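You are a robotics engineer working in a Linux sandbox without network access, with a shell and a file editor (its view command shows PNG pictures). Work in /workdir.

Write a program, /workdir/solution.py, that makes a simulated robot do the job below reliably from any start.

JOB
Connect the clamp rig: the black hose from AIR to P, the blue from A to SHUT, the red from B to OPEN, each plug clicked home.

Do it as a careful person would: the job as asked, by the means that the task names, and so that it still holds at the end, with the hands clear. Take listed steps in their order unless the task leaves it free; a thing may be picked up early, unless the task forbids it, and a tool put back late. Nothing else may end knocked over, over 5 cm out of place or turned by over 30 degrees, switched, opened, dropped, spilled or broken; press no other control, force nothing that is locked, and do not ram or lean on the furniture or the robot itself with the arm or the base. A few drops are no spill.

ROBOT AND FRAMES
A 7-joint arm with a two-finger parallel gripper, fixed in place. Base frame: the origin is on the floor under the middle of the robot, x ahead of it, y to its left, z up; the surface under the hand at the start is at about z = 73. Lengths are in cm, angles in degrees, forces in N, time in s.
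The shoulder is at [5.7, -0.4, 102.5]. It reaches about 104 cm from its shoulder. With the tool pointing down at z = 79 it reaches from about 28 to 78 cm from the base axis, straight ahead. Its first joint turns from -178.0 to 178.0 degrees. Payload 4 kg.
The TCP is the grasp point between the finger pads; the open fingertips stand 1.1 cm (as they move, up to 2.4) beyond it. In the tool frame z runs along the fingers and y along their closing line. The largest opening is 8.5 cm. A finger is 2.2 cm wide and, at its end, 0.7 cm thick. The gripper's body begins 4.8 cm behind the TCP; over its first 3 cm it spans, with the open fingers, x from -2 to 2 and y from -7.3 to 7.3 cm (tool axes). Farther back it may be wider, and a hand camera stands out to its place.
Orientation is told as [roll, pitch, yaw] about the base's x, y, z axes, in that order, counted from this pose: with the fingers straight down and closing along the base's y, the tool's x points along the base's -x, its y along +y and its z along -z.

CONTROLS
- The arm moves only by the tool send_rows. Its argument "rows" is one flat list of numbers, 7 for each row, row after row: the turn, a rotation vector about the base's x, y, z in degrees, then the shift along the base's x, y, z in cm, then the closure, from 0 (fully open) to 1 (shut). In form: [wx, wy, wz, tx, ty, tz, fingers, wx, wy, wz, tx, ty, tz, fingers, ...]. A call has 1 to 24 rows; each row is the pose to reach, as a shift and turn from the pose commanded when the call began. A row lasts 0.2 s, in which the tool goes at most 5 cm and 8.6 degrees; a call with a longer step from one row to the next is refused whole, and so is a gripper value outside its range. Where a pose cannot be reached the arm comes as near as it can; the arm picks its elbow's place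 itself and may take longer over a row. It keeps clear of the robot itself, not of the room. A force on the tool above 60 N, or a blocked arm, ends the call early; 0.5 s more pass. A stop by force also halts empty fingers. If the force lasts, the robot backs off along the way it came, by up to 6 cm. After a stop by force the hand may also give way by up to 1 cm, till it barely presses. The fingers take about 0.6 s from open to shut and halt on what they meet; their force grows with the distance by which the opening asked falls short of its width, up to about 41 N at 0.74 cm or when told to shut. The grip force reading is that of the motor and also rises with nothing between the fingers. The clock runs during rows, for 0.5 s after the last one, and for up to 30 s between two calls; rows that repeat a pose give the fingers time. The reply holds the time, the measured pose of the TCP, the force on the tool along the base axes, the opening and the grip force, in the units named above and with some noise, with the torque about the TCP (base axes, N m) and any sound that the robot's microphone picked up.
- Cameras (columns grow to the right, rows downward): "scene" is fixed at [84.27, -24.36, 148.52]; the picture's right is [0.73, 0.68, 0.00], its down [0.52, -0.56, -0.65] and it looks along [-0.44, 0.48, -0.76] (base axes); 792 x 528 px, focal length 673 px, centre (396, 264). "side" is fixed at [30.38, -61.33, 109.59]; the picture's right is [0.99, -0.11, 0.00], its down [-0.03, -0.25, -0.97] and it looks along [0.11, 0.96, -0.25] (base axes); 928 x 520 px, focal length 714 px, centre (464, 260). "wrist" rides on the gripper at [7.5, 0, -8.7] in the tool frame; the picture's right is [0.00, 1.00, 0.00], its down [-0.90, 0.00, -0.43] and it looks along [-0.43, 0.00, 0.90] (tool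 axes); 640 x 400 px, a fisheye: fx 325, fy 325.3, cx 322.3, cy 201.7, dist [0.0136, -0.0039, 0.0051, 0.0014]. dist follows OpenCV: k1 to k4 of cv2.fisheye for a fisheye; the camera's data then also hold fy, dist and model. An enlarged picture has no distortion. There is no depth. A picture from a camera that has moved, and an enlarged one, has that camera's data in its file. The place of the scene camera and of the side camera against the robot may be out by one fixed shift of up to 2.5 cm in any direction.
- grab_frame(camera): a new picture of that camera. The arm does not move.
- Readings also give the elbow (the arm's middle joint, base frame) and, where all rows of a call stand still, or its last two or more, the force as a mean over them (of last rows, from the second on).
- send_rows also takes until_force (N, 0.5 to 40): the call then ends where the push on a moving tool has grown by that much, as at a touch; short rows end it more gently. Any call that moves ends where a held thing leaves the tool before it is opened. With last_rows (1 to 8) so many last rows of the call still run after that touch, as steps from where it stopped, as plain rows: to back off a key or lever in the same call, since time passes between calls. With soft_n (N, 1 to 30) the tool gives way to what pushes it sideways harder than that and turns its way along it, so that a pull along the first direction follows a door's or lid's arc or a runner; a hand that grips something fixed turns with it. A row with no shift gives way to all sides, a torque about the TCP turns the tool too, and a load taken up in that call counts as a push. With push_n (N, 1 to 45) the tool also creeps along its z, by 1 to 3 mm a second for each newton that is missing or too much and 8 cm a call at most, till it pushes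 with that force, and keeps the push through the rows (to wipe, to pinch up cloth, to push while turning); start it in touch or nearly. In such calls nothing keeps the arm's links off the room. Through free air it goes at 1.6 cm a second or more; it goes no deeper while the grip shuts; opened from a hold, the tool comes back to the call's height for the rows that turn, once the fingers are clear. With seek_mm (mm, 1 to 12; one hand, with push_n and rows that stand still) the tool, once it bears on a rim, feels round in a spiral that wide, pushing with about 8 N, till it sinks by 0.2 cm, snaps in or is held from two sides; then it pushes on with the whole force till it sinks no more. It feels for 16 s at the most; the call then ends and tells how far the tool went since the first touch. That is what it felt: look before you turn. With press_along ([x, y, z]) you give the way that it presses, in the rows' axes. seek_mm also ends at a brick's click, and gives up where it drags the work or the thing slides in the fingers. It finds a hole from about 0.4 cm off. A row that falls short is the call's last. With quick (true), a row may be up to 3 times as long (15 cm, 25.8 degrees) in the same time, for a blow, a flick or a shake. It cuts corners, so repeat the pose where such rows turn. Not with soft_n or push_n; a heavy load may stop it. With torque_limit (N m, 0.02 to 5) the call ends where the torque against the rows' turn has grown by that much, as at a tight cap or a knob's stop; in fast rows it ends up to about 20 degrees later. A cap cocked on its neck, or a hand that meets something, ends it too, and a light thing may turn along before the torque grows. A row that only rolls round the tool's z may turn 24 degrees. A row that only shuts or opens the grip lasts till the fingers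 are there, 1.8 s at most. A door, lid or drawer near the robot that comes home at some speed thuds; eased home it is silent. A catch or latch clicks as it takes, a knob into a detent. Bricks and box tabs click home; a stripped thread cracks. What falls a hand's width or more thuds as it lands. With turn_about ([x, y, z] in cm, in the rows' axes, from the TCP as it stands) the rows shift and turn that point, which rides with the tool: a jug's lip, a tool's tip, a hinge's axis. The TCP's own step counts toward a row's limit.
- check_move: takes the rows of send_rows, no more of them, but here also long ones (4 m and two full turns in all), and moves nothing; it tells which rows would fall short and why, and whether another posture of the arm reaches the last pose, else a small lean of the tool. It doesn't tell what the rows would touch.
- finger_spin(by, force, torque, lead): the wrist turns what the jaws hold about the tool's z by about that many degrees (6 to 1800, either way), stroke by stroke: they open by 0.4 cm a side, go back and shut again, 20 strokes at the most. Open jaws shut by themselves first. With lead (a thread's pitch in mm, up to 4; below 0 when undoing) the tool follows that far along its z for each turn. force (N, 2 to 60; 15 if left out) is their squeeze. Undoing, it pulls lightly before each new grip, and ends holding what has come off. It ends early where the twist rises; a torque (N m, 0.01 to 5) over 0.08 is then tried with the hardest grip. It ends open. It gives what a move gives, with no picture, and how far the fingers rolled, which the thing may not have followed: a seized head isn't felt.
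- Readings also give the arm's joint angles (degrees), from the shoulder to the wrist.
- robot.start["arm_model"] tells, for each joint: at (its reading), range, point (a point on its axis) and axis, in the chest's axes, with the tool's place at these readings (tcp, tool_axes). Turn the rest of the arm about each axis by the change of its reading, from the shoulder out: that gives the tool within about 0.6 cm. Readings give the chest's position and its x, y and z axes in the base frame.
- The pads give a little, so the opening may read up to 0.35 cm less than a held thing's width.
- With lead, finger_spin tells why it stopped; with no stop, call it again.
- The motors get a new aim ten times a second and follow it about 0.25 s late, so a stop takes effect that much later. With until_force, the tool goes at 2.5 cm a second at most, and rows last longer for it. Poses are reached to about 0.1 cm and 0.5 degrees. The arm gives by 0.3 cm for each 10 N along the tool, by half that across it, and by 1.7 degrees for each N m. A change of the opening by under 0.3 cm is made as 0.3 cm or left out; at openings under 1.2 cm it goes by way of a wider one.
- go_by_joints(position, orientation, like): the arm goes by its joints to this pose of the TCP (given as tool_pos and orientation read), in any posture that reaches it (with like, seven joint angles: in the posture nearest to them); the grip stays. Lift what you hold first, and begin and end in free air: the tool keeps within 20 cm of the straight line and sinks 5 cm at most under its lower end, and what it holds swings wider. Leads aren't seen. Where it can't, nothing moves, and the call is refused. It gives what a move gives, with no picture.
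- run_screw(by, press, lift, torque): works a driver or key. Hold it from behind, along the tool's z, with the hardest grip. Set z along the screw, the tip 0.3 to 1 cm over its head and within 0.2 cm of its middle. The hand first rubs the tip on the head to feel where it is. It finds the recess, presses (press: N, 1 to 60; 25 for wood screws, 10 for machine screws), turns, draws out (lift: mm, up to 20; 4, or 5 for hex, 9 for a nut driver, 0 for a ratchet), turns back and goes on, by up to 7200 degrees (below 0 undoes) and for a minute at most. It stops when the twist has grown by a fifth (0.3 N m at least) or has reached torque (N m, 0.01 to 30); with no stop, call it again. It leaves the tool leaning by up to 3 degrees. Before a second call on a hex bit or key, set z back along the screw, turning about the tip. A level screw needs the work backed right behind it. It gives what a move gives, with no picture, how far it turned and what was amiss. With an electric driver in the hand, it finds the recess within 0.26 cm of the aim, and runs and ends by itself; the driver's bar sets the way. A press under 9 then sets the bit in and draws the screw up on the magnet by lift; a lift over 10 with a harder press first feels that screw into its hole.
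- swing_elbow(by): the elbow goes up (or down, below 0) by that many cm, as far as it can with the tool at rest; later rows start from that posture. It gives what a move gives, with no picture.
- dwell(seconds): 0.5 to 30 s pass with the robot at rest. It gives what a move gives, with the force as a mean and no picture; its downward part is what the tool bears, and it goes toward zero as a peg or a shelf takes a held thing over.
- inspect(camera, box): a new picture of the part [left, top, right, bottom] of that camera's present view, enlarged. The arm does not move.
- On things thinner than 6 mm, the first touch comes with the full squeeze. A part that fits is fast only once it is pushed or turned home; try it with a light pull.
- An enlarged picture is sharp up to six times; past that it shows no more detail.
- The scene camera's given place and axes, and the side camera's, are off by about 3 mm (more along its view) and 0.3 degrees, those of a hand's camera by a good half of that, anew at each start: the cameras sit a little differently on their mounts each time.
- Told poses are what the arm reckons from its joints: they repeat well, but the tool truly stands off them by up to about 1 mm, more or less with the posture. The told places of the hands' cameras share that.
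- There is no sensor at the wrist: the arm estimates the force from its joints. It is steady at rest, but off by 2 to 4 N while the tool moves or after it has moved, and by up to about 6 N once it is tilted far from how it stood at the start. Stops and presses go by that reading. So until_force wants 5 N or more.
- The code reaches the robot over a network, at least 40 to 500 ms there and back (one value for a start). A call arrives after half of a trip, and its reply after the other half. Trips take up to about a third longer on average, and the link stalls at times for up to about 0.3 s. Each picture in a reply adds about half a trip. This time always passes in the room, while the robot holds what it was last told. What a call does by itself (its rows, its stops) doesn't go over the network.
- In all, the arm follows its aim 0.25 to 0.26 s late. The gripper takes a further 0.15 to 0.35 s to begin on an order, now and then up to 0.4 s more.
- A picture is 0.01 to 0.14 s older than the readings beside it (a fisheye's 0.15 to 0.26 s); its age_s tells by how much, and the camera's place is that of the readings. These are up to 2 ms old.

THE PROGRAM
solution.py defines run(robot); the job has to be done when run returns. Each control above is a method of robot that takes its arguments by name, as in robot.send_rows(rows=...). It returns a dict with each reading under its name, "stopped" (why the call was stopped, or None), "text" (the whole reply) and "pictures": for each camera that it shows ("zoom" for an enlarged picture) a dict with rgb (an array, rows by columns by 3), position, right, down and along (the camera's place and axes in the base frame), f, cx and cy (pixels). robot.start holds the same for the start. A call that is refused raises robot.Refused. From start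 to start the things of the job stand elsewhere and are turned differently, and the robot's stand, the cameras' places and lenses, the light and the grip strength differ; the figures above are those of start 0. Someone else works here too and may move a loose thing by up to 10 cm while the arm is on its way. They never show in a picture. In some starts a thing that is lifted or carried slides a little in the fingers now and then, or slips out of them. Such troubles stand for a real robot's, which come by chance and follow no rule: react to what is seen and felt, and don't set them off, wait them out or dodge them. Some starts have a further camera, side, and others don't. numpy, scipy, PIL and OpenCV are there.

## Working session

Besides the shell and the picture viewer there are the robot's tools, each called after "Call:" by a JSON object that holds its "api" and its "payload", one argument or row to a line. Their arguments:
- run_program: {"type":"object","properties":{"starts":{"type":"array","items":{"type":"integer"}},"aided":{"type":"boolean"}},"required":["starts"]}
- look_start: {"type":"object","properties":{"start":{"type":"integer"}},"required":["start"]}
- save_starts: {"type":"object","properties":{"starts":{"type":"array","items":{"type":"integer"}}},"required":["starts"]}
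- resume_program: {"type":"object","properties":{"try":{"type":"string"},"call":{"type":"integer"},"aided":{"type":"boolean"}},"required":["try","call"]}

Start 0 reads:
time_s: 0.0
tool_pos: [45.78, 4.52, 105.37]
orientation: [0.0, 0.0, 0.0]
force: [0.0, 0.0, 0.0]
torque: [0.0, 0.0, 0.0]
width: 8.52
finger_force: 0.1
joint angles: [-36.9, 23.8, -63.3, 88.8, 21.4, 80.6, 152.1]
elbow: [18.59, -10.57, 141.19]
chest position: [-0.01, -0.01, 102.48]
chest axes: [[1.0, 0.0004, 0.0], [-0.0004, 1.0, 0.0], [0.0, 0.0, 1.0]]
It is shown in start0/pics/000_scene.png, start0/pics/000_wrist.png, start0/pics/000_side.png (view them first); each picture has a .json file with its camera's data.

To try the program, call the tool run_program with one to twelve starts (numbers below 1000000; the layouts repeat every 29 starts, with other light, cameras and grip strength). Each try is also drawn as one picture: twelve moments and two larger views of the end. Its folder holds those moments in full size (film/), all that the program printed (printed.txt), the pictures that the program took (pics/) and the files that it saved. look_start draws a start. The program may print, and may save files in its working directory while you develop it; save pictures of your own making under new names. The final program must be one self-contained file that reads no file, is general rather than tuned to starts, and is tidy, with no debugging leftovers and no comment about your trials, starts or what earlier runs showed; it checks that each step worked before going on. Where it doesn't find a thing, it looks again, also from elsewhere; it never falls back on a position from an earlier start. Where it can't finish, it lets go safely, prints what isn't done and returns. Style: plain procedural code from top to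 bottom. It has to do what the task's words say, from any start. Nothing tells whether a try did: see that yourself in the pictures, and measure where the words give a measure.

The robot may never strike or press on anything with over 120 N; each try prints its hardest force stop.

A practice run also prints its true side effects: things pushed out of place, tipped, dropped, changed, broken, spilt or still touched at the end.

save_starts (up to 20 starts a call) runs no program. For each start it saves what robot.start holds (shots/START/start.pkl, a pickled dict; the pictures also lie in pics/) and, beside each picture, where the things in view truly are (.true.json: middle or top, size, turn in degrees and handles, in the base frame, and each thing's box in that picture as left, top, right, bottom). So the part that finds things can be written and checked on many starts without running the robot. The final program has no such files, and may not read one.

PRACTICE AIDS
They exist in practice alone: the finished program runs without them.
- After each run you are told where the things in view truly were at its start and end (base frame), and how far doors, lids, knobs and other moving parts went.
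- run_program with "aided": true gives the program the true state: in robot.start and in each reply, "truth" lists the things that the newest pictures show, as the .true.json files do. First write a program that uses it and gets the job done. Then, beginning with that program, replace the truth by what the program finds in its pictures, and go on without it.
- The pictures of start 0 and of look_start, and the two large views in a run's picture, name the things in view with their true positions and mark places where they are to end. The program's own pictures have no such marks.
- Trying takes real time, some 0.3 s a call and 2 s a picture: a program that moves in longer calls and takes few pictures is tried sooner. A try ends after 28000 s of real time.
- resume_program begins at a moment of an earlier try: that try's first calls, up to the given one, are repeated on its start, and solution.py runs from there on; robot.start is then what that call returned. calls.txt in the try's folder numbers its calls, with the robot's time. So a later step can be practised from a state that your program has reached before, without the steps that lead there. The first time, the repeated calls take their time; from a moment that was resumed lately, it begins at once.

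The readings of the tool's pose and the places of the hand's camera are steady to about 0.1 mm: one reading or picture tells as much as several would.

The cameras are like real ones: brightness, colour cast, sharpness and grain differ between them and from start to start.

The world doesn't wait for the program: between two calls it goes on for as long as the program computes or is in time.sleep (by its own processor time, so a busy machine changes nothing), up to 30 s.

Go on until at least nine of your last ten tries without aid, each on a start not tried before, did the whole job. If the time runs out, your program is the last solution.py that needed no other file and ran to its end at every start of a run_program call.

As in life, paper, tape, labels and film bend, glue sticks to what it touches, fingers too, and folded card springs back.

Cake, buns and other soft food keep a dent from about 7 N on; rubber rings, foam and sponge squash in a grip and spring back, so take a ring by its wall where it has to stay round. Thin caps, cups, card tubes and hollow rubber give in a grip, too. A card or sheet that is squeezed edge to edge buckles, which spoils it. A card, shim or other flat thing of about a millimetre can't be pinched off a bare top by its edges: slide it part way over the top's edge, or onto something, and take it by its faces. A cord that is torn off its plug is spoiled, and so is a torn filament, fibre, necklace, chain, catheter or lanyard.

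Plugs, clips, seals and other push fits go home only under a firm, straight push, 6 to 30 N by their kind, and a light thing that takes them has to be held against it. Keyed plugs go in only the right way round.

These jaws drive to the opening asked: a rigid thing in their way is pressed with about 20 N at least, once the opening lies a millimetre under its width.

```bash
cd /workdir; ls -laR . | head -50; cat start0/pics/*.json; nproc; free -g; python3 -V
```

```text
.:
total 16
drwxr-xr-x  4 agent agent 4096 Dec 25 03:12 .
drwxr-xr-x 22 root  root  4096 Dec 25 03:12 ..
drwxr-xr-x  2 agent agent 4096 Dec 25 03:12 pics
drwxr-xr-x  3 agent agent 4096 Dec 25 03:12 start0

./pics:
total 8
drwxr-xr-x 2 agent agent 4096 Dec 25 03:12 .
drwxr-xr-x 4 agent agent 4096 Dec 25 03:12 ..

./start0:
total 12
drwxr-xr-x 3 agent agent 4096 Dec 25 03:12 .
drwxr-xr-x 4 agent agent 4096 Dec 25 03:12 ..
drwxr-xr-x 2 agent agent 4096 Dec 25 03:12 pics

./start0/pics:
total 1380
drwxr-xr-x 2 agent agent   4096 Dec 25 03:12 .
drwxr-xr-x 3 agent agent   4096 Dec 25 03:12 ..
-rw-r--r-- 1 agent agent    196 Jan  1  1970 000_scene.json
-rw-r--r-- 1 agent agent 567105 Jan  1  1970 000_scene.png
-rw-r--r-- 1 agent agent    197 Jan  1  1970 000_side.json
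-rw-r--r-- 1 agent agent 518602 Jan  1  1970 000_side.png
-rw-r--r-- 1 agent agent    262 Jan  1  1970 000_wrist.json
-rw-r--r-- 1 agent agent 299387 Jan  1  1970 000_wrist.png
{"position": [84.27, -24.36, 148.52], "right": [0.7336, 0.6796, 0.0], "down": [0.5166, -0.5576, -0.6498], "along": [-0.4416, 0.4767, -0.7601], "f": 673.2, "cx": 396.0, "cy": 264.0, "age_s": 0.103}{"position": [30.38, -61.33, 109.59], "right": [0.9938, -0.1109, 0.0], "down": [-0.0279, -0.2503, -0.9678], "along": [0.1073, 0.9618, -0.2519], "f": 714.3, "cx": 464.0, "cy": 260.0, "age_s": 0.104}{"position": [38.29, 4.5, 114.11], "right": [0.0007, 1.0, 0.0003], "down": [0.903, -0.0008, 0.4295], "along": [0.4295, 0.0, -0.903], "f": 325.0, "cx": 322.3, "cy": 201.7, "fy": 325.3, "dist": [0.0136, -0.0039, 0.0051, 0.0014], "model": "fisheye", "age_s": 0.205}2
               total        used        free      shared  buff/cache   available
Mem:               3           0           3           0           0           3
Swap:              0           0           0
Python 3.13.15
```

View /workdir/start0/pics/000_scene.png

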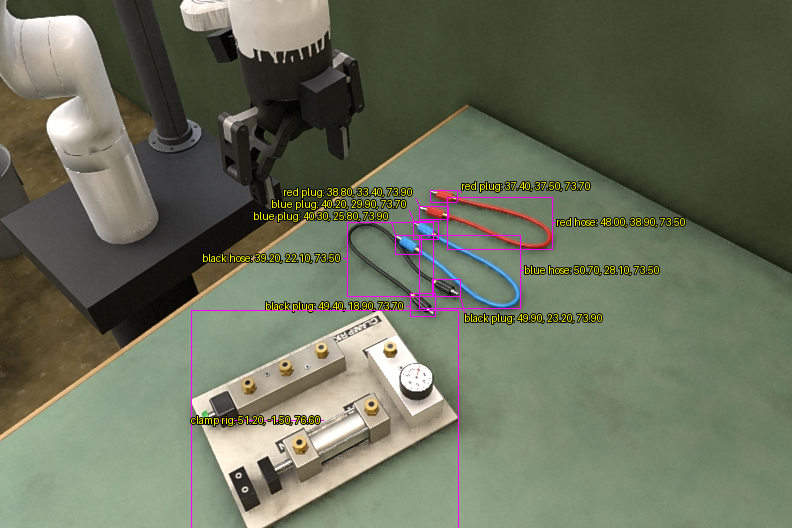

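View /workdir/start0/pics/000_wrist.png

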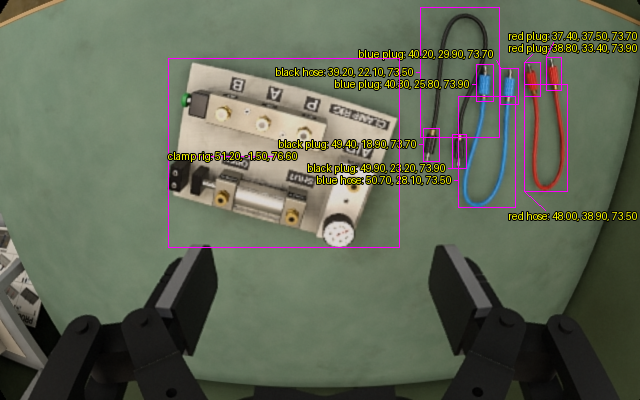

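View /workdir/start0/pics/000_side.png

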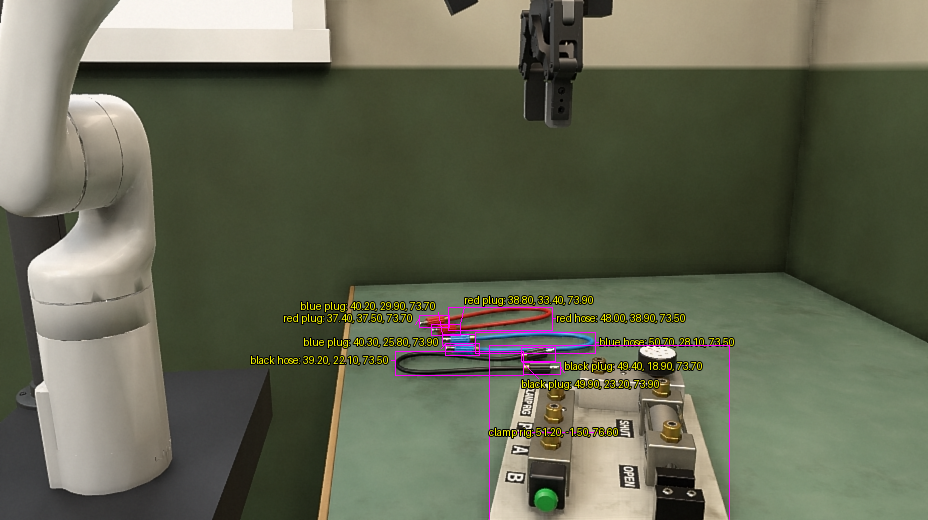

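Call:
{"api": "save_starts", "payload": {
  "starts": [0,1,2,3,4,5,6,7,8,9,10,11,12,13,14,15,16,17,18,19]
}}

```text
shots/0: start.pkl, pics/000_scene.true.json, pics/000_wrist.true.json, pics/000_side.true.json
shots/1: start.pkl, pics/000_scene.true.json, pics/000_wrist.true.json, pics/000_side.true.json
shots/2: start.pkl, pics/000_scene.true.json, pics/000_wrist.true.json, pics/000_side.true.json
shots/3: start.pkl, pics/000_scene.true.json, pics/000_wrist.true.json, pics/000_side.true.json
shots/4: start.pkl, pics/000_scene.true.json, pics/000_wrist.true.json, pics/000_side.true.json
shots/5: start.pkl, pics/000_scene.true.json, pics/000_wrist.true.json, pics/000_side.true.json
shots/6: start.pkl, pics/000_scene.true.json, pics/000_wrist.true.json, pics/000_side.true.json
shots/7: start.pkl, pics/000_scene.true.json, pics/000_wrist.true.json, pics/000_side.true.json
shots/8: start.pkl, pics/000_scene.true.json, pics/000_wrist.true.json, pics/000_side.true.json
shots/9: start.pkl, pics/000_scene.true.json, pics/000_wrist.true.json, pics/000_side.true.json
shots/10: start.pkl, pics/000_scene.true.json, pics/000_wrist.true.json, pics/000_side.true.json
shots/11: start.pkl, pics/000_scene.true.json, pics/000_wrist.true.json, pics/000_side.true.json
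shots/12: start.pkl, pics/000_scene.true.json, pics/000_wrist.true.json, pics/000_side.true.json
shots/13: start.pkl, pics/000_scene.true.json, pics/000_wrist.true.json, pics/000_side.true.json
shots/14: start.pkl, pics/000_scene.true.json, pics/000_wrist.true.json, pics/000_side.true.json
shots/15: start.pkl, pics/000_scene.true.json, pics/000_wrist.true.json, pics/000_side.true.json
shots/16: start.pkl, pics/000_scene.true.json, pics/000_wrist.true.json, pics/000_side.true.json
shots/17: start.pkl, pics/000_scene.true.json, pics/000_wrist.true.json, pics/000_side.true.json
shots/18: start.pkl, pics/000_scene.true.json, pics/000_wrist.true.json, pics/000_side.true.json
shots/19: start.pkl, pics/000_scene.true.json, pics/000_wrist.true.json, pics/000_side.true.json
```

Call:
{"api": "save_starts", "payload": {
  "starts": [20,21,22,23,24,25,26,27,28,29,30,31,32,33,34,35,36,37,38,39]
}}

```text
shots/20: start.pkl, pics/000_scene.true.json, pics/000_wrist.true.json, pics/000_side.true.json
shots/21: start.pkl, pics/000_scene.true.json, pics/000_wrist.true.json, pics/000_side.true.json
shots/22: start.pkl, pics/000_scene.true.json, pics/000_wrist.true.json, pics/000_side.true.json
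shots/23: start.pkl, pics/000_scene.true.json, pics/000_wrist.true.json, pics/000_side.true.json
shots/24: start.pkl, pics/000_scene.true.json, pics/000_wrist.true.json, pics/000_side.true.json
shots/25: start.pkl, pics/000_scene.true.json, pics/000_wrist.true.json, pics/000_side.true.json
shots/26: start.pkl, pics/000_scene.true.json, pics/000_wrist.true.json, pics/000_side.true.json
shots/27: start.pkl, pics/000_scene.true.json, pics/000_wrist.true.json, pics/000_side.true.json
shots/28: start.pkl, pics/000_scene.true.json, pics/000_wrist.true.json, pics/000_side.true.json
shots/29: start.pkl, pics/000_scene.true.json, pics/000_wrist.true.json, pics/000_side.true.json
shots/30: start.pkl, pics/000_scene.true.json, pics/000_wrist.true.json, pics/000_side.true.json
shots/31: start.pkl, pics/000_scene.true.json, pics/000_wrist.true.json, pics/000_side.true.json
shots/32: start.pkl, pics/000_scene.true.json, pics/000_wrist.true.json, pics/000_side.true.json
shots/33: start.pkl, pics/000_scene.true.json, pics/000_wrist.true.json, pics/000_side.true.json
shots/34: start.pkl, pics/000_scene.true.json, pics/000_wrist.true.json, pics/000_side.true.json
shots/35: start.pkl, pics/000_scene.true.json, pics/000_wrist.true.json, pics/000_side.true.json
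shots/36: start.pkl, pics/000_scene.true.json, pics/000_wrist.true.json, pics/000_side.true.json
shots/37: start.pkl, pics/000_scene.true.json, pics/000_wrist.true.json, pics/000_side.true.json
shots/38: start.pkl, pics/000_scene.true.json, pics/000_wrist.true.json, pics/000_side.true.json
shots/39: start.pkl, pics/000_scene.true.json, pics/000_wrist.true.json, pics/000_side.true.json
```

```bash
cd /workdir; ls shots/0 shots/0/pics; cat shots/0/pics/000_scene.true.json; echo; python3 -c "
import pickle
d=pickle.load(open('shots/0/start.pkl','rb'))
for k,v in d.items():
    if k=='pictures':
        for c,p in v.items(): print(c,{a:(b if a!='rgb' else b.shape) for a,b in p.items()})
    else: print(k,':',v)
"; pip list 2>/dev/null
```

```text
shots/0:
pics
start.pkl

shots/0/pics:
000_scene.json
000_scene.png
000_scene.true.json
000_side.json
000_side.png
000_side.true.json
000_wrist.json
000_wrist.png
000_wrist.true.json
{"time_s": 0.0, "things": [{"name": "black hose", "centre": [39.2, 22.1, 73.5], "corners": [[32.2, 21.6, 73.3], [47.3, 19.1, 73.7], [47.9, 23.1, 73.6], [32.9, 25.1, 73.5]], "top_z": 73.7, "box": [347, 222, 433, 296]}, {"name": "black plug", "centre": [49.9, 23.2, 73.9], "size": [1.4, 1.4, 4.5], "yaw": -83.0, "tilt": 98, "foot_top_z": [72.6, 75.1], "box": [432, 279, 460, 296]}, {"name": "black plug", "centre": [49.4, 18.9, 73.7], "size": [1.4, 1.4, 4.5], "yaw": -95.0, "tilt": 90, "foot_top_z": [72.7, 74.7], "box": [410, 293, 435, 316]}, {"name": "blue hose", "centre": [50.7, 28.1, 73.5], "corners": [[42.3, 29.9, 73.7], [42.3, 26.0, 73.6], [57.6, 26.1, 73.6], [57.8, 29.6, 73.3]], "top_z": 73.7, "box": [419, 235, 520, 308]}, {"name": "blue plug", "centre": [40.3, 25.8, 73.9], "size": [1.4, 1.4, 4.5], "yaw": 102.0, "tilt": 98, "foot_top_z": [72.6, 75.1],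 "box": [395, 235, 421, 254]}, {"name": "blue plug", "centre": [40.2, 29.9, 73.7], "size": [1.4, 1.4, 4.5], "yaw": 92.0, "tilt": 90, "foot_top_z": [72.7, 74.7], "box": [413, 221, 438, 239]}, {"name": "red hose", "centre": [48.0, 38.9, 73.5], "corners": [[39.4, 38.2, 73.7], [40.6, 34.3, 73.6], [55.0, 38.9, 73.6], [53.8, 42.6, 73.3]], "top_z": 73.7, "box": [447, 197, 552, 249]}, {"name": "red plug", "centre": [38.8, 33.4, 73.9], "size": [1.4, 1.4, 4.5], "yaw": 122.0, "tilt": 98, "foot_top_z": [72.6, 75.1], "box": [419, 206, 448, 219]}, {"name": "red plug", "centre": [37.4, 37.5, 73.7], "size": [1.4, 1.4, 4.5], "yaw": 110.0, "tilt": 90, "foot_top_z": [72.7, 74.7], "box": [430, 190, 457, 202]}, {"name": "clamp rig", "centre": [51.2, -1.5, 76.6], "size": [27.0, 19.0, 7.3], "yaw": -106.0, "tilt": 0, "foot_top_z": [73.0, 80.3], "box": [191, 310, 458, 528]}]}
stopped : None
text : time_s: 0.0
tool_pos: [45.78, 4.52, 105.37]
orientation: [0.0, 0.0, 0.0]
force: [0.0, 0.0, 0.0]
torque: [0.0, 0.0, 0.0]
width: 8.52
finger_force: 0.1
joint angles: [-36.9, 23.8, -63.3, 88.8, 21.4, 80.6, 152.1]
elbow: [18.59, -10.57, 141.19]
chest position: [-0.01, -0.01, 102.48]
chest axes: [[1.0, 0.0004, 0.0], [-0.0004, 1.0, 0.0], [0.0, 0.0, 1.0]]
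time_s : 0.0
tool_pos : [45.78, 4.52, 105.37]
orientation : [0.0, 0.0, 0.0]
force : [0.0, 0.0, 0.0]
torque : [0.0, 0.0, 0.0]
width : 8.52
finger_force : 0.1
joint angles : [-36.9, 23.8, -63.3, 88.8, 21.4, 80.6, 152.1]
elbow : [18.59, -10.57, 141.19]
chest position : [-0.01, -0.01, 102.48]
chest axes : [[1.0, 0.0004, 0.0], [-0.0004, 1.0, 0.0], [0.0, 0.0, 1.0]]
scene {'position': array([ 84.27, -24.36, 148.52]), 'right': array([0.7336, 0.6796, 0.    ]), 'down': array([ 0.5166, -0.5576, -0.6498]), 'along': array([-0.4416,  0.4767, -0.7601]), 'f': 673.2, 'cx': 396.0, 'cy': 264.0, 'age_s': 0.103, 'rgb': (528, 792, 3)}
wrist {'position': array([ 38.29,   4.5 , 114.11]), 'right': array([7.e-04, 1.e+00, 3.e-04]), 'down': array([ 9.030e-01, -8.000e-04,  4.295e-01]), 'along': array([ 0.4295,  0.    , -0.903 ]), 'f': 325.0, 'cx': 322.3, 'cy': 201.7, 'fy': 325.3, 'dist': array([ 0.0136, -0.0039,  0.0051,  0.0014]), 'model': 'fisheye', 'age_s': 0.205, 'rgb': (400, 640, 3)}
side {'position': array([ 30.38, -61.33, 109.59]), 'right': array([ 0.9938, -0.1109,  0.    ]), 'down': array([-0.0279, -0.2503, -0.9678]), 'along': array([ 0.1073,  0.9618, -0.2519]), 'f': 714.3, 'cx': 464.0, 'cy': 260.0, 'age_s': 0.104, 'rgb': (520, 928, 3)}
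arm_model : {'at': [-36.93, 23.81, -63.27, 88.82, 21.41, 80.62, 152.07], 'range': [[-175.0, 175.0], [-126.0, 126.0], [-175.0, 175.0], [2.0, 145.0], [-175.0, 175.0], [-117.0, 117.0], [-175.0, 175.0]], 'point': [[6.0, 0.0, -12.84], [5.68, -0.43, 0.0], [12.08, -6.04, 19.25], [18.63, -10.6, 38.72], [36.56, -0.44, 35.56], [45.79, 4.46, 33.84], [45.78, 4.49, 17.1]], 'axis': [[0.0, 0.0, 1.0], [0.6009, 0.7993, 0.0], [-0.3227, 0.2426, -0.9149], [-0.3829, 0.8505, 0.3606], [-0.8721, -0.4616, 0.1627], [-0.4677, 0.8839, 0.0004], [-0.0001, -0.0005, 1.0]], 'slides': [False, False, False, False, False, False, False], 'tcp': [45.78, 4.5, 2.89], 'tool_axes': [[-1.0, 0.0008, -0.0001], [0.0008, 1.0, 0.0005], [0.0001, 0.0005, -1.0]]}
```

```bash
cd /workdir; python3 -c "
import pickle,json,numpy as np
for s in range(40):
    d=pickle.load(open(f'shots/{s}/start.pkl','rb'))
    th={}
    import os
    T=json.load(open(f'shots/{s}/pics/000_scene.true.json'))['things']
    print(s,d['tool_pos'],d['orientation'],'chest',d['chest position'],'scene',d['pictures']['scene']['position'],d['pictures']['scene']['rgb'].shape,d['pictures']['scene']['f'],'wrist',d['pictures']['wrist']['f'],d['pictures']['wrist']['rgb'].shape,list(d['pictures']))
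    for t in T:
        if 'plug' in t['name'] or 'rig' in t['name']: print('     ',t['name'],t['centre'],t['size'],t['yaw'],t['tilt'],t['foot_top_z'])
        elif 'hose' not in t['name']: print('     OTHER',t)
" > summary.txt; head -120 summary.txt; grep -c OTHER summary.txt; python3 -c "import numpy,scipy,cv2,PIL;print(numpy.__version__,scipy.__version__,cv2.__version__,PIL.__version__)"; python3 -c "import matplotlib"; python3 -c "import torch"; python3 -c "import sklearn"; which gcc g++
```

```text
0 [45.78, 4.52, 105.37] [0.0, 0.0, 0.0] chest [-0.01, -0.01, 102.48] scene [ 84.27 -24.36 148.52] (528, 792, 3) 673.2 wrist 325.0 (400, 640, 3) ['scene', 'wrist', 'side']
      black plug [49.9, 23.2, 73.9] [1.4, 1.4, 4.5] -83.0 98 [72.6, 75.1]
      black plug [49.4, 18.9, 73.7] [1.4, 1.4, 4.5] -95.0 90 [72.7, 74.7]
      blue plug [40.3, 25.8, 73.9] [1.4, 1.4, 4.5] 102.0 98 [72.6, 75.1]
      blue plug [40.2, 29.9, 73.7] [1.4, 1.4, 4.5] 92.0 90 [72.7, 74.7]
      red plug [38.8, 33.4, 73.9] [1.4, 1.4, 4.5] 122.0 98 [72.6, 75.1]
      red plug [37.4, 37.5, 73.7] [1.4, 1.4, 4.5] 110.0 90 [72.7, 74.7]
      clamp rig [51.2, -1.5, 76.6] [27.0, 19.0, 7.3] -106.0 0 [73.0, 80.3]
1 [33.88, 40.65, 100.36] [0.1, 0.0, 0.0] chest [-0.01, -0.01, 102.47] scene [109.62  19.34 137.09] (528, 792, 3) 667.5 wrist 325.0 (400, 640, 3) ['scene', 'wrist', 'side']
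      black plug [43.8, 41.2, 73.9] [1.4, 1.4, 4.5] -8.0 98 [72.6, 75.1]
      black plug [47.9, 39.6, 73.7] [1.4, 1.4, 4.5] -20.0 90 [72.7, 74.7]
      blue plug [35.2, 36.0, 73.9] [1.4, 1.4, 4.5] 149.0 98 [72.6, 75.1]
      blue plug [32.1, 39.0, 73.7] [1.4, 1.4, 4.5] 137.0 90 [72.7, 74.7]
      red plug [29.8, 41.6, 73.9] [1.4, 1.4, 4.5] 156.0 98 [72.6, 75.1]
      red plug [26.4, 44.2, 73.7] [1.4, 1.4, 4.5] 144.0 90 [72.7, 74.7]
      clamp rig [63.4, 17.7, 76.6] [27.0, 19.0, 7.3] -68.0 0 [73.0, 80.3]
2 [40.48, -32.93, 101.56] [0.1, 0.0, -0.1] chest [0.0, -0.0, 102.51] scene [-44.53 -76.91 120.56] (528, 792, 3) 725.3 wrist 325.0 (400, 640, 3) ['scene', 'wrist', 'side']
      black plug [34.4, -32.6, 73.9] [1.4, 1.4, 4.5] -172.0 98 [72.6, 75.1]
      black plug [30.2, -32.3, 73.7] [1.4, 1.4, 4.5] 177.0 90 [72.7, 74.7]
      blue plug [35.7, -30.3, 73.9] [1.4, 1.4, 4.5] 13.0 98 [72.6, 75.1]
      blue plug [39.8, -30.3, 73.7] [1.4, 1.4, 4.5] 3.0 90 [72.7, 74.7]
      red plug [43.3, -28.3, 73.9] [1.4, 1.4, 4.5] 33.0 98 [72.6, 75.1]
      red plug [47.4, -26.9, 73.7] [1.4, 1.4, 4.5] 21.0 90 [72.7, 74.7]
3 [44.67, 30.97, 105.43] [0.0, 0.0, 0.1] chest [0.02, -0.0, 102.49] scene [ 58.75 -43.69 144.06] (528, 792, 3) 657.3 wrist 325.0 (400, 640, 3) ['scene', 'wrist', 'side']
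      black plug [40.1, 23.7, 73.9] [1.4, 1.4, 4.5] -78.0 98 [72.6, 75.1]
      black plug [40.0, 19.4, 73.7] [1.4, 1.4, 4.5] -90.0 90 [72.7, 74.7]
      blue plug [35.3, 25.6, 73.9] [1.4, 1.4, 4.5] 104.0 98 [72.6, 75.1]
      blue plug [35.2, 30.0, 73.7] [1.4, 1.4, 4.5] 92.0 90 [72.7, 74.7]
      red plug [34.9, 32.9, 73.9] [1.4, 1.4, 4.5] 100.0 98 [72.6, 75.2]
      red plug [35.1, 37.1, 73.7] [1.4, 1.4, 4.5] 88.0 90 [72.7, 74.7]
      clamp rig [45.5, -1.9, 76.6] [27.0, 19.0, 7.3] -61.0 0 [73.0, 80.3]
4 [7.02, 45.43, 101.44] [0.0, 0.0, 0.1] chest [-0.01, -0.01, 102.48] scene [ 30.2  -57.93 126.19] (528, 792, 3) 725.3 wrist 325.0 (400, 640, 3) ['scene', 'wrist', 'side']
      black plug [41.6, 34.5, 73.9] [1.4, 1.4, 4.5] -83.0 98 [72.6, 75.2]
      black plug [40.9, 30.1, 73.7] [1.4, 1.4, 4.5] -95.0 92 [72.7, 74.8]
      blue plug [35.3, 36.0, 73.9] [1.4, 1.4, 4.5] 102.0 98 [72.6, 75.2]
      blue plug [35.2, 40.0, 73.7] [1.4, 1.4, 4.5] 94.0 92 [72.7, 74.8]
      red plug [29.4, 42.9, 73.9] [1.4, 1.4, 4.5] 108.0 98 [72.6, 75.1]
      red plug [29.1, 47.1, 73.7] [1.4, 1.4, 4.5] 96.0 90 [72.7, 74.7]
5 [37.38, 37.98, 99.64] [0.1, -0.1, 0.0] chest [-0.03, 0.0, 102.49] scene [105.66 -19.68 106.66] (528, 792, 3) 725.3 wrist 325.0 (400, 640, 3) ['scene', 'wrist', 'side']
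      black plug [41.9, 35.7, 73.9] [1.4, 1.4, 4.5] -28.0 98 [72.6, 75.1]
      black plug [45.1, 32.8, 73.7] [1.4, 1.4, 4.5] -41.0 90 [72.7, 74.7]
      blue plug [35.2, 36.0, 73.9] [1.4, 1.4, 4.5] 149.0 98 [72.6, 75.1]
      blue plug [32.1, 38.9, 73.7] [1.4, 1.4, 4.5] 137.0 90 [72.7, 74.7]
      red plug [28.5, 40.2, 73.9] [1.4, 1.4, 4.5] 158.0 98 [72.6, 75.1]
      red plug [25.0, 42.7, 73.7] [1.4, 1.4, 4.5] 146.0 90 [72.7, 74.7]
      clamp rig [63.2, 17.9, 76.6] [27.0, 19.0, 7.3] -65.0 0 [73.0, 80.3]
6 [38.46, 33.0, 103.64] [0.1, 0.0, 0.0] chest [0.0, 0.01, 102.47] scene [101.16  11.7  139.63] (528, 792, 3) 651.3 wrist 325.0 (400, 640, 3) ['scene', 'wrist', 'side']
      black plug [41.1, 39.4, 73.9] [1.4, 1.4, 4.5] -21.0 98 [72.6, 75.1]
      black plug [44.7, 36.8, 73.7] [1.4, 1.4, 4.5] -35.0 90 [72.7, 74.7]
      blue plug [35.1, 36.1, 73.9] [1.4, 1.4, 4.5] 152.0 99 [72.6, 75.2]
      blue plug [31.9, 39.1, 73.8] [1.4, 1.4, 4.5] 140.0 93 [72.7, 74.9]
      red plug [29.6, 43.0, 73.8] [1.4, 1.4, 4.5] 125.0 95 [72.6, 75.0]
      red plug [27.8, 46.7, 73.7] [1.4, 1.4, 4.5] 115.0 90 [72.7, 74.7]
      clamp rig [60.9, 24.6, 76.6] [27.0, 19.0, 7.3] -61.0 0 [73.0, 80.3]
7 [27.79, 34.32, 99.74] [0.0, 0.0, 0.1] chest [-0.01, 0.0, 102.48] scene [ 71.58 -45.96 137.83] (528, 792, 3) 686.3 wrist 325.0 (400, 640, 3) ['scene', 'wrist', 'side']
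      black plug [46.5, 21.9, 73.9] [1.4, 1.4, 4.5] -88.0 98 [72.6, 75.1]
      black plug [45.5, 17.6, 73.7] [1.4, 1.4, 4.5] -100.0 90 [72.7, 74.7]
      blue plug [35.3, 26.0, 73.9] [1.4, 1.4, 4.5] 100.0 98 [72.6, 75.1]
      blue plug [35.2, 30.0, 73.7] [1.4, 1.4, 4.5] 91.0 90 [72.7, 74.7]
      red plug [36.2, 34.0, 73.9] [1.4, 1.4, 4.5] 96.0 98 [72.6, 75.1]
      red plug [36.6, 38.2, 73.7] [1.4, 1.4, 4.5] 84.0 90 [72.7, 74.7]
8 [49.13, 23.41, 99.24] [0.0, -0.1, 0.1] chest [-0.0, -0.02, 102.48] scene [ 80.49 -44.89 134.59] (528, 792, 3) 675.1 wrist 325.0 (400, 640, 3) ['scene', 'wrist', 'side']
      black plug [41.4, 20.9, 73.9] [1.4, 1.4, 4.5] -76.0 98 [72.6, 75.1]
      black plug [41.4, 16.5, 73.7] [1.4, 1.4, 4.5] -89.0 90 [72.7, 74.7]
      blue plug [35.3, 25.6, 73.9] [1.4, 1.4, 4.5] 104.0 98 [72.6, 75.1]
      blue plug [35.2, 29.9, 73.7] [1.4, 1.4, 4.5] 92.0 90 [72.7, 74.7]
      red plug [32.7, 34.1, 73.9] [1.4, 1.4, 4.5] 92.0 98 [72.6, 75.2]
      red plug [33.5, 38.3, 73.7] [1.4, 1.4, 4.5] 80.0 90 [72.7, 74.7]
      clamp rig [43.2, -9.4, 76.6] [27.0, 19.0, 7.3] -88.0 0 [73.0, 80.3]
9 [43.55, 2.35, 105.76] [-0.1, -0.1, -0.1] chest [-0.0, -0.0, 102.48] scene [ 43.65 -62.13 124.21] (528, 792, 3) 725.3 wrist 325.0 (400, 640, 3) ['scene', 'wrist', 'side']
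      black plug [45.6, 18.3, 73.9] [1.4, 1.4, 4.5] -83.0 98 [72.6, 75.1]
      black plug [45.1, 13.9, 73.7] [1.4, 1.4, 4.5] -96.0 90 [72.7, 74.7]
      blue plug [40.3, 20.6, 73.9] [1.4, 1.4, 4.5] 104.0 98 [72.6, 75.1]
      blue plug [40.2, 24.9, 73.7] [1.4, 1.4, 4.5] 93.0 90 [72.7, 74.7]
      red plug [35.0, 28.4, 73.9] [1.4, 1.4, 4.5] 94.0 99 [72.6, 75.2]
      red plug [35.7, 32.6, 73.7] [1.4, 1.4, 4.5] 81.0 90 [72.7, 74.7]
      clamp rig [47.7, -5.3, 76.6] [27.0, 19.0, 7.3] -82.0 0 [73.0, 80.3]
10 [53.5, -9.45, 100.94] [0.0, 0.1, 0.0] chest [-0.0, 0.01, 102.49] scene [ 94.19 -43.41 134.3 ] (528, 792, 3) 725.3 wrist 325.0 (400, 640, 3) ['scene', 'wrist', 'side']
      black plug [51.3, 14.7, 73.9] [1.4, 1.4, 4.5] -82.0 98 [72.6, 75.2]
      black plug [50.7, 10.4, 73.7] [1.4, 1.4, 4.5] -94.0 92 [72.7, 74.8]
      blue plug [45.3, 16.0, 73.9] [1.4, 1.4, 4.5] 102.0 98 [72.6, 75.2]
      blue plug [45.2, 20.1, 73.7] [1.4, 1.4, 4.5] 94.0 92 [72.7, 74.8]
      red plug [44.5, 22.8, 73.9] [1.4, 1.4, 4.5] 109.0 98 [72.6, 75.1]
      red plug [44.2, 27.1, 73.7] [1.4, 1.4, 4.5] 96.0 90 [72.7, 74.7]
      clamp rig [58.7, -12.1, 76.6] [27.0, 19.0, 7.3] -117.0 0 [73.0, 80.3]
11 [25.54, 38.24, 103.93] [0.0, 0.0, 0.0] chest [-0.01, 0.01, 102.47] scene [ 83.65 -45.07 107.26] (528, 792, 3) 725.3 wrist 325.0 (400, 640, 3) ['scene', 'wrist', 'side']
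      black plug [43.0, 26.4, 73.9] [1.4, 1.4, 4.5] -94.0 98 [72.6, 75.1]
      black plug [41.4, 22.5, 73.7] [1.4, 1.4, 4.5] -109.0 90 [72.7, 74.7]
      blue plug [35.3, 31.0, 73.9] [1.4, 1.4, 4.5] 98.0 98 [72.6, 75.1]
      blue plug [35.2, 35.0, 73.7] [1.4, 1.4, 4.5] 91.0 90 [72.7, 74.7]
      red plug [30.3, 38.5, 73.9] [1.4, 1.4, 4.5] 110.0 98 [72.6, 75.1]
      red plug [29.8, 42.7, 73.7] [1.4, 1.4, 4.5] 98.0 90 [72.7, 74.7]
12 [40.44, 10.68, 109.09] [0.0, 0.0, 0.0] chest [0.01, 0.01, 102.48] scene [ 78.05 -33.23 147.5 ] (528, 792, 3) 685.1 wrist 325.0 (400, 640, 3) ['scene', 'wrist', 'side']
      black plug [50.1, 20.6, 73.9] [1.4, 1.4, 4.5] -73.0 98 [72.6, 75.1]
      black plug [50.4, 16.3, 73.7] [1.4, 1.4, 4.5] -85.0 90 [72.7, 74.7]
      blue plug [40.3, 25.6, 73.9] [1.4, 1.4, 4.5] 104.0 98 [72.6, 75.1]
      blue plug [40.2, 29.9, 73.7] [1.4, 1.4, 4.5] 92.0 90 [72.7, 74.7]
      red plug [38.4, 33.8, 73.9] [1.4, 1.4, 4.5] 94.0 98 [72.6, 75.2]
      red plug [39.0, 37.9, 73.7] [1.4, 1.4, 4.5] 83.0 90 [72.7, 74.7]
      clamp rig [49.2, -4.7, 76.6] [27.0, 19.0, 7.3] -95.0 0 [73.0, 80.3]
13 [24.34, 42.16, 101.44] [0.0, 0.0, 0.2] chest [-0.01, -0.01, 102.48] scene [ 81.46 -49.5  121.7 ] (528, 792, 3) 725.3 wrist 325.0 (400, 640, 3) ['scene', 'wrist', 'side']
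      black plug [57.4, 28.0, 73.9] [1.4, 1.4, 4.5] -74.0 98 [72.6, 75.1]
      black plug [57.6, 23.7, 73.7] [1.4, 1.4, 4.5] -86.0 90 [72.7, 74.7]
      blue plug [45.3, 30.6, 73.9] [1.4, 1.4, 4.5] 104.0 98 [72.6, 75.1]
      blue plug [45.3, 34.8, 73.7] [1.4, 1.4, 4.5] 92.0 90 [72.7, 74.7]
      red plug [44.7, 39.3, 73.9] [1.4, 1.4, 4.5] 134.0 98 [72.6, 75.1]
      red plug [42.5, 42.9, 73.7] [1.4, 1.4, 4.5] 122.0 90 [72.7, 74.7]
14 [47.15, 26.95, 107.7] [0.0, 0.0, 0.1] chest [-0.0, -0.01, 102.47] scene [ 79.82 -30.08 145.11] (528, 792, 3) 683.5 wrist 325.0 (400, 640, 3) ['scene', 'wrist', 'side']
      black plug [43.7, 24.6, 73.9] [1.4, 1.4, 4.5] -101.0 98 [72.6, 75.2]
      black plug [41.7, 21.0, 73.7] [1.4, 1.4, 4.5] -117.0 90 [72.7, 74.7]
      blue plug [35.3, 30.9, 73.9] [1.4, 1.4, 4.5] 99.0 98 [72.6, 75.1]
      blue plug [35.2, 35.0, 73.7] [1.4, 1.4, 4.5] 91.0 90 [72.7, 74.7]
      red plug [34.2, 38.3, 73.9] [1.4, 1.4, 4.5] 97.0 98 [72.6, 75.2]
      red plug [34.6, 42.4, 73.7] [1.4, 1.4, 4.5] 85.0 90 [72.7, 74.7]
      clamp rig [47.5, -0.9, 76.6] [27.0, 19.0, 7.3] -70.0 0 [73.0, 80.3]
15 [50.04, -21.19, 103.93] [0.0, -0.1, 0.1] chest [-0.0, 0.0, 102.48] scene [ 77.39 -34.07 155.65] (528, 792, 3) 709.6 wrist 325.0 (400, 640, 3) ['scene', 'wrist', 'side']
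      black plug [40.8, 16.9, 73.9] [1.4, 1.4, 4.5] -50.0 98 [72.6, 75.1]
      black plug [42.8, 13.0, 73.7] [1.4, 1.4, 4.5] -63.0 90 [72.7, 74.7]
      blue plug [40.3, 20.6, 73.9] [1.4, 1.4, 4.5] 104.0 98 [72.6, 75.1]
      blue plug [40.2, 24.8, 73.7] [1.4, 1.4, 4.5] 92.0 90 [72.7, 74.7]
0
2.3.5 1.16.1 4.12.0 12.3.0Traceback (most recent call last):
  File "<string>", line 1, in <module>
    import matplotlib
ModuleNotFoundError: No module named 'matplotlib'
Traceback (most recent call last):
  File "<string>", line 1, in <module>
    import torch
ModuleNotFoundError: No module named 'torch'
Traceback (most recent call last):
  File "<string>", line 1, in <module>
    import sklearn
ModuleNotFoundError: No module named 'sklearn'
which: no gcc in (/usr/local/sbin:/usr/local/bin:/usr/sbin:/usr/bin:/sbin:/bin)
which: no g++ in (/usr/local/sbin:/usr/local/bin:/usr/sbin:/usr/bin:/sbin:/bin)
```

```bash
cd /workdir; mkdir -p tmp; python3 -c "
import pickle,numpy as np,cv2
for k in range(3):
  ims=[]
  for s in range(k*12,k*12+12):
    d=pickle.load(open(f'shots/{s}/start.pkl','rb'))
    im=cv2.resize(d['pictures']['wrist']['rgb'],(640,400))[:,:,::-1].copy()
    cv2.putText(im,str(s),(5,25),0,0.9,(0,255,255),2)
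    ims.append(im)
  cv2.imwrite(f'tmp/w{k}.png',np.vstack([np.hstack(ims[i:i+3]) for i in range(0,12,3)]))
  ims=[]
  for s in range(k*12,k*12+12):
    d=pickle.load(open(f'shots/{s}/start.pkl','rb'))
    im=cv2.resize(d['pictures']['scene']['rgb'],(640,426))[:,:,::-1].copy()
    cv2.putText(im,str(s),(5,25),0,0.9,(0,255,255),2)
    ims.append(im)
  cv2.imwrite(f'tmp/s{k}.png',np.vstack([np.hstack(ims[i:i+3]) for i in range(0,12,3)]))
"
```

```text
(no output)
```

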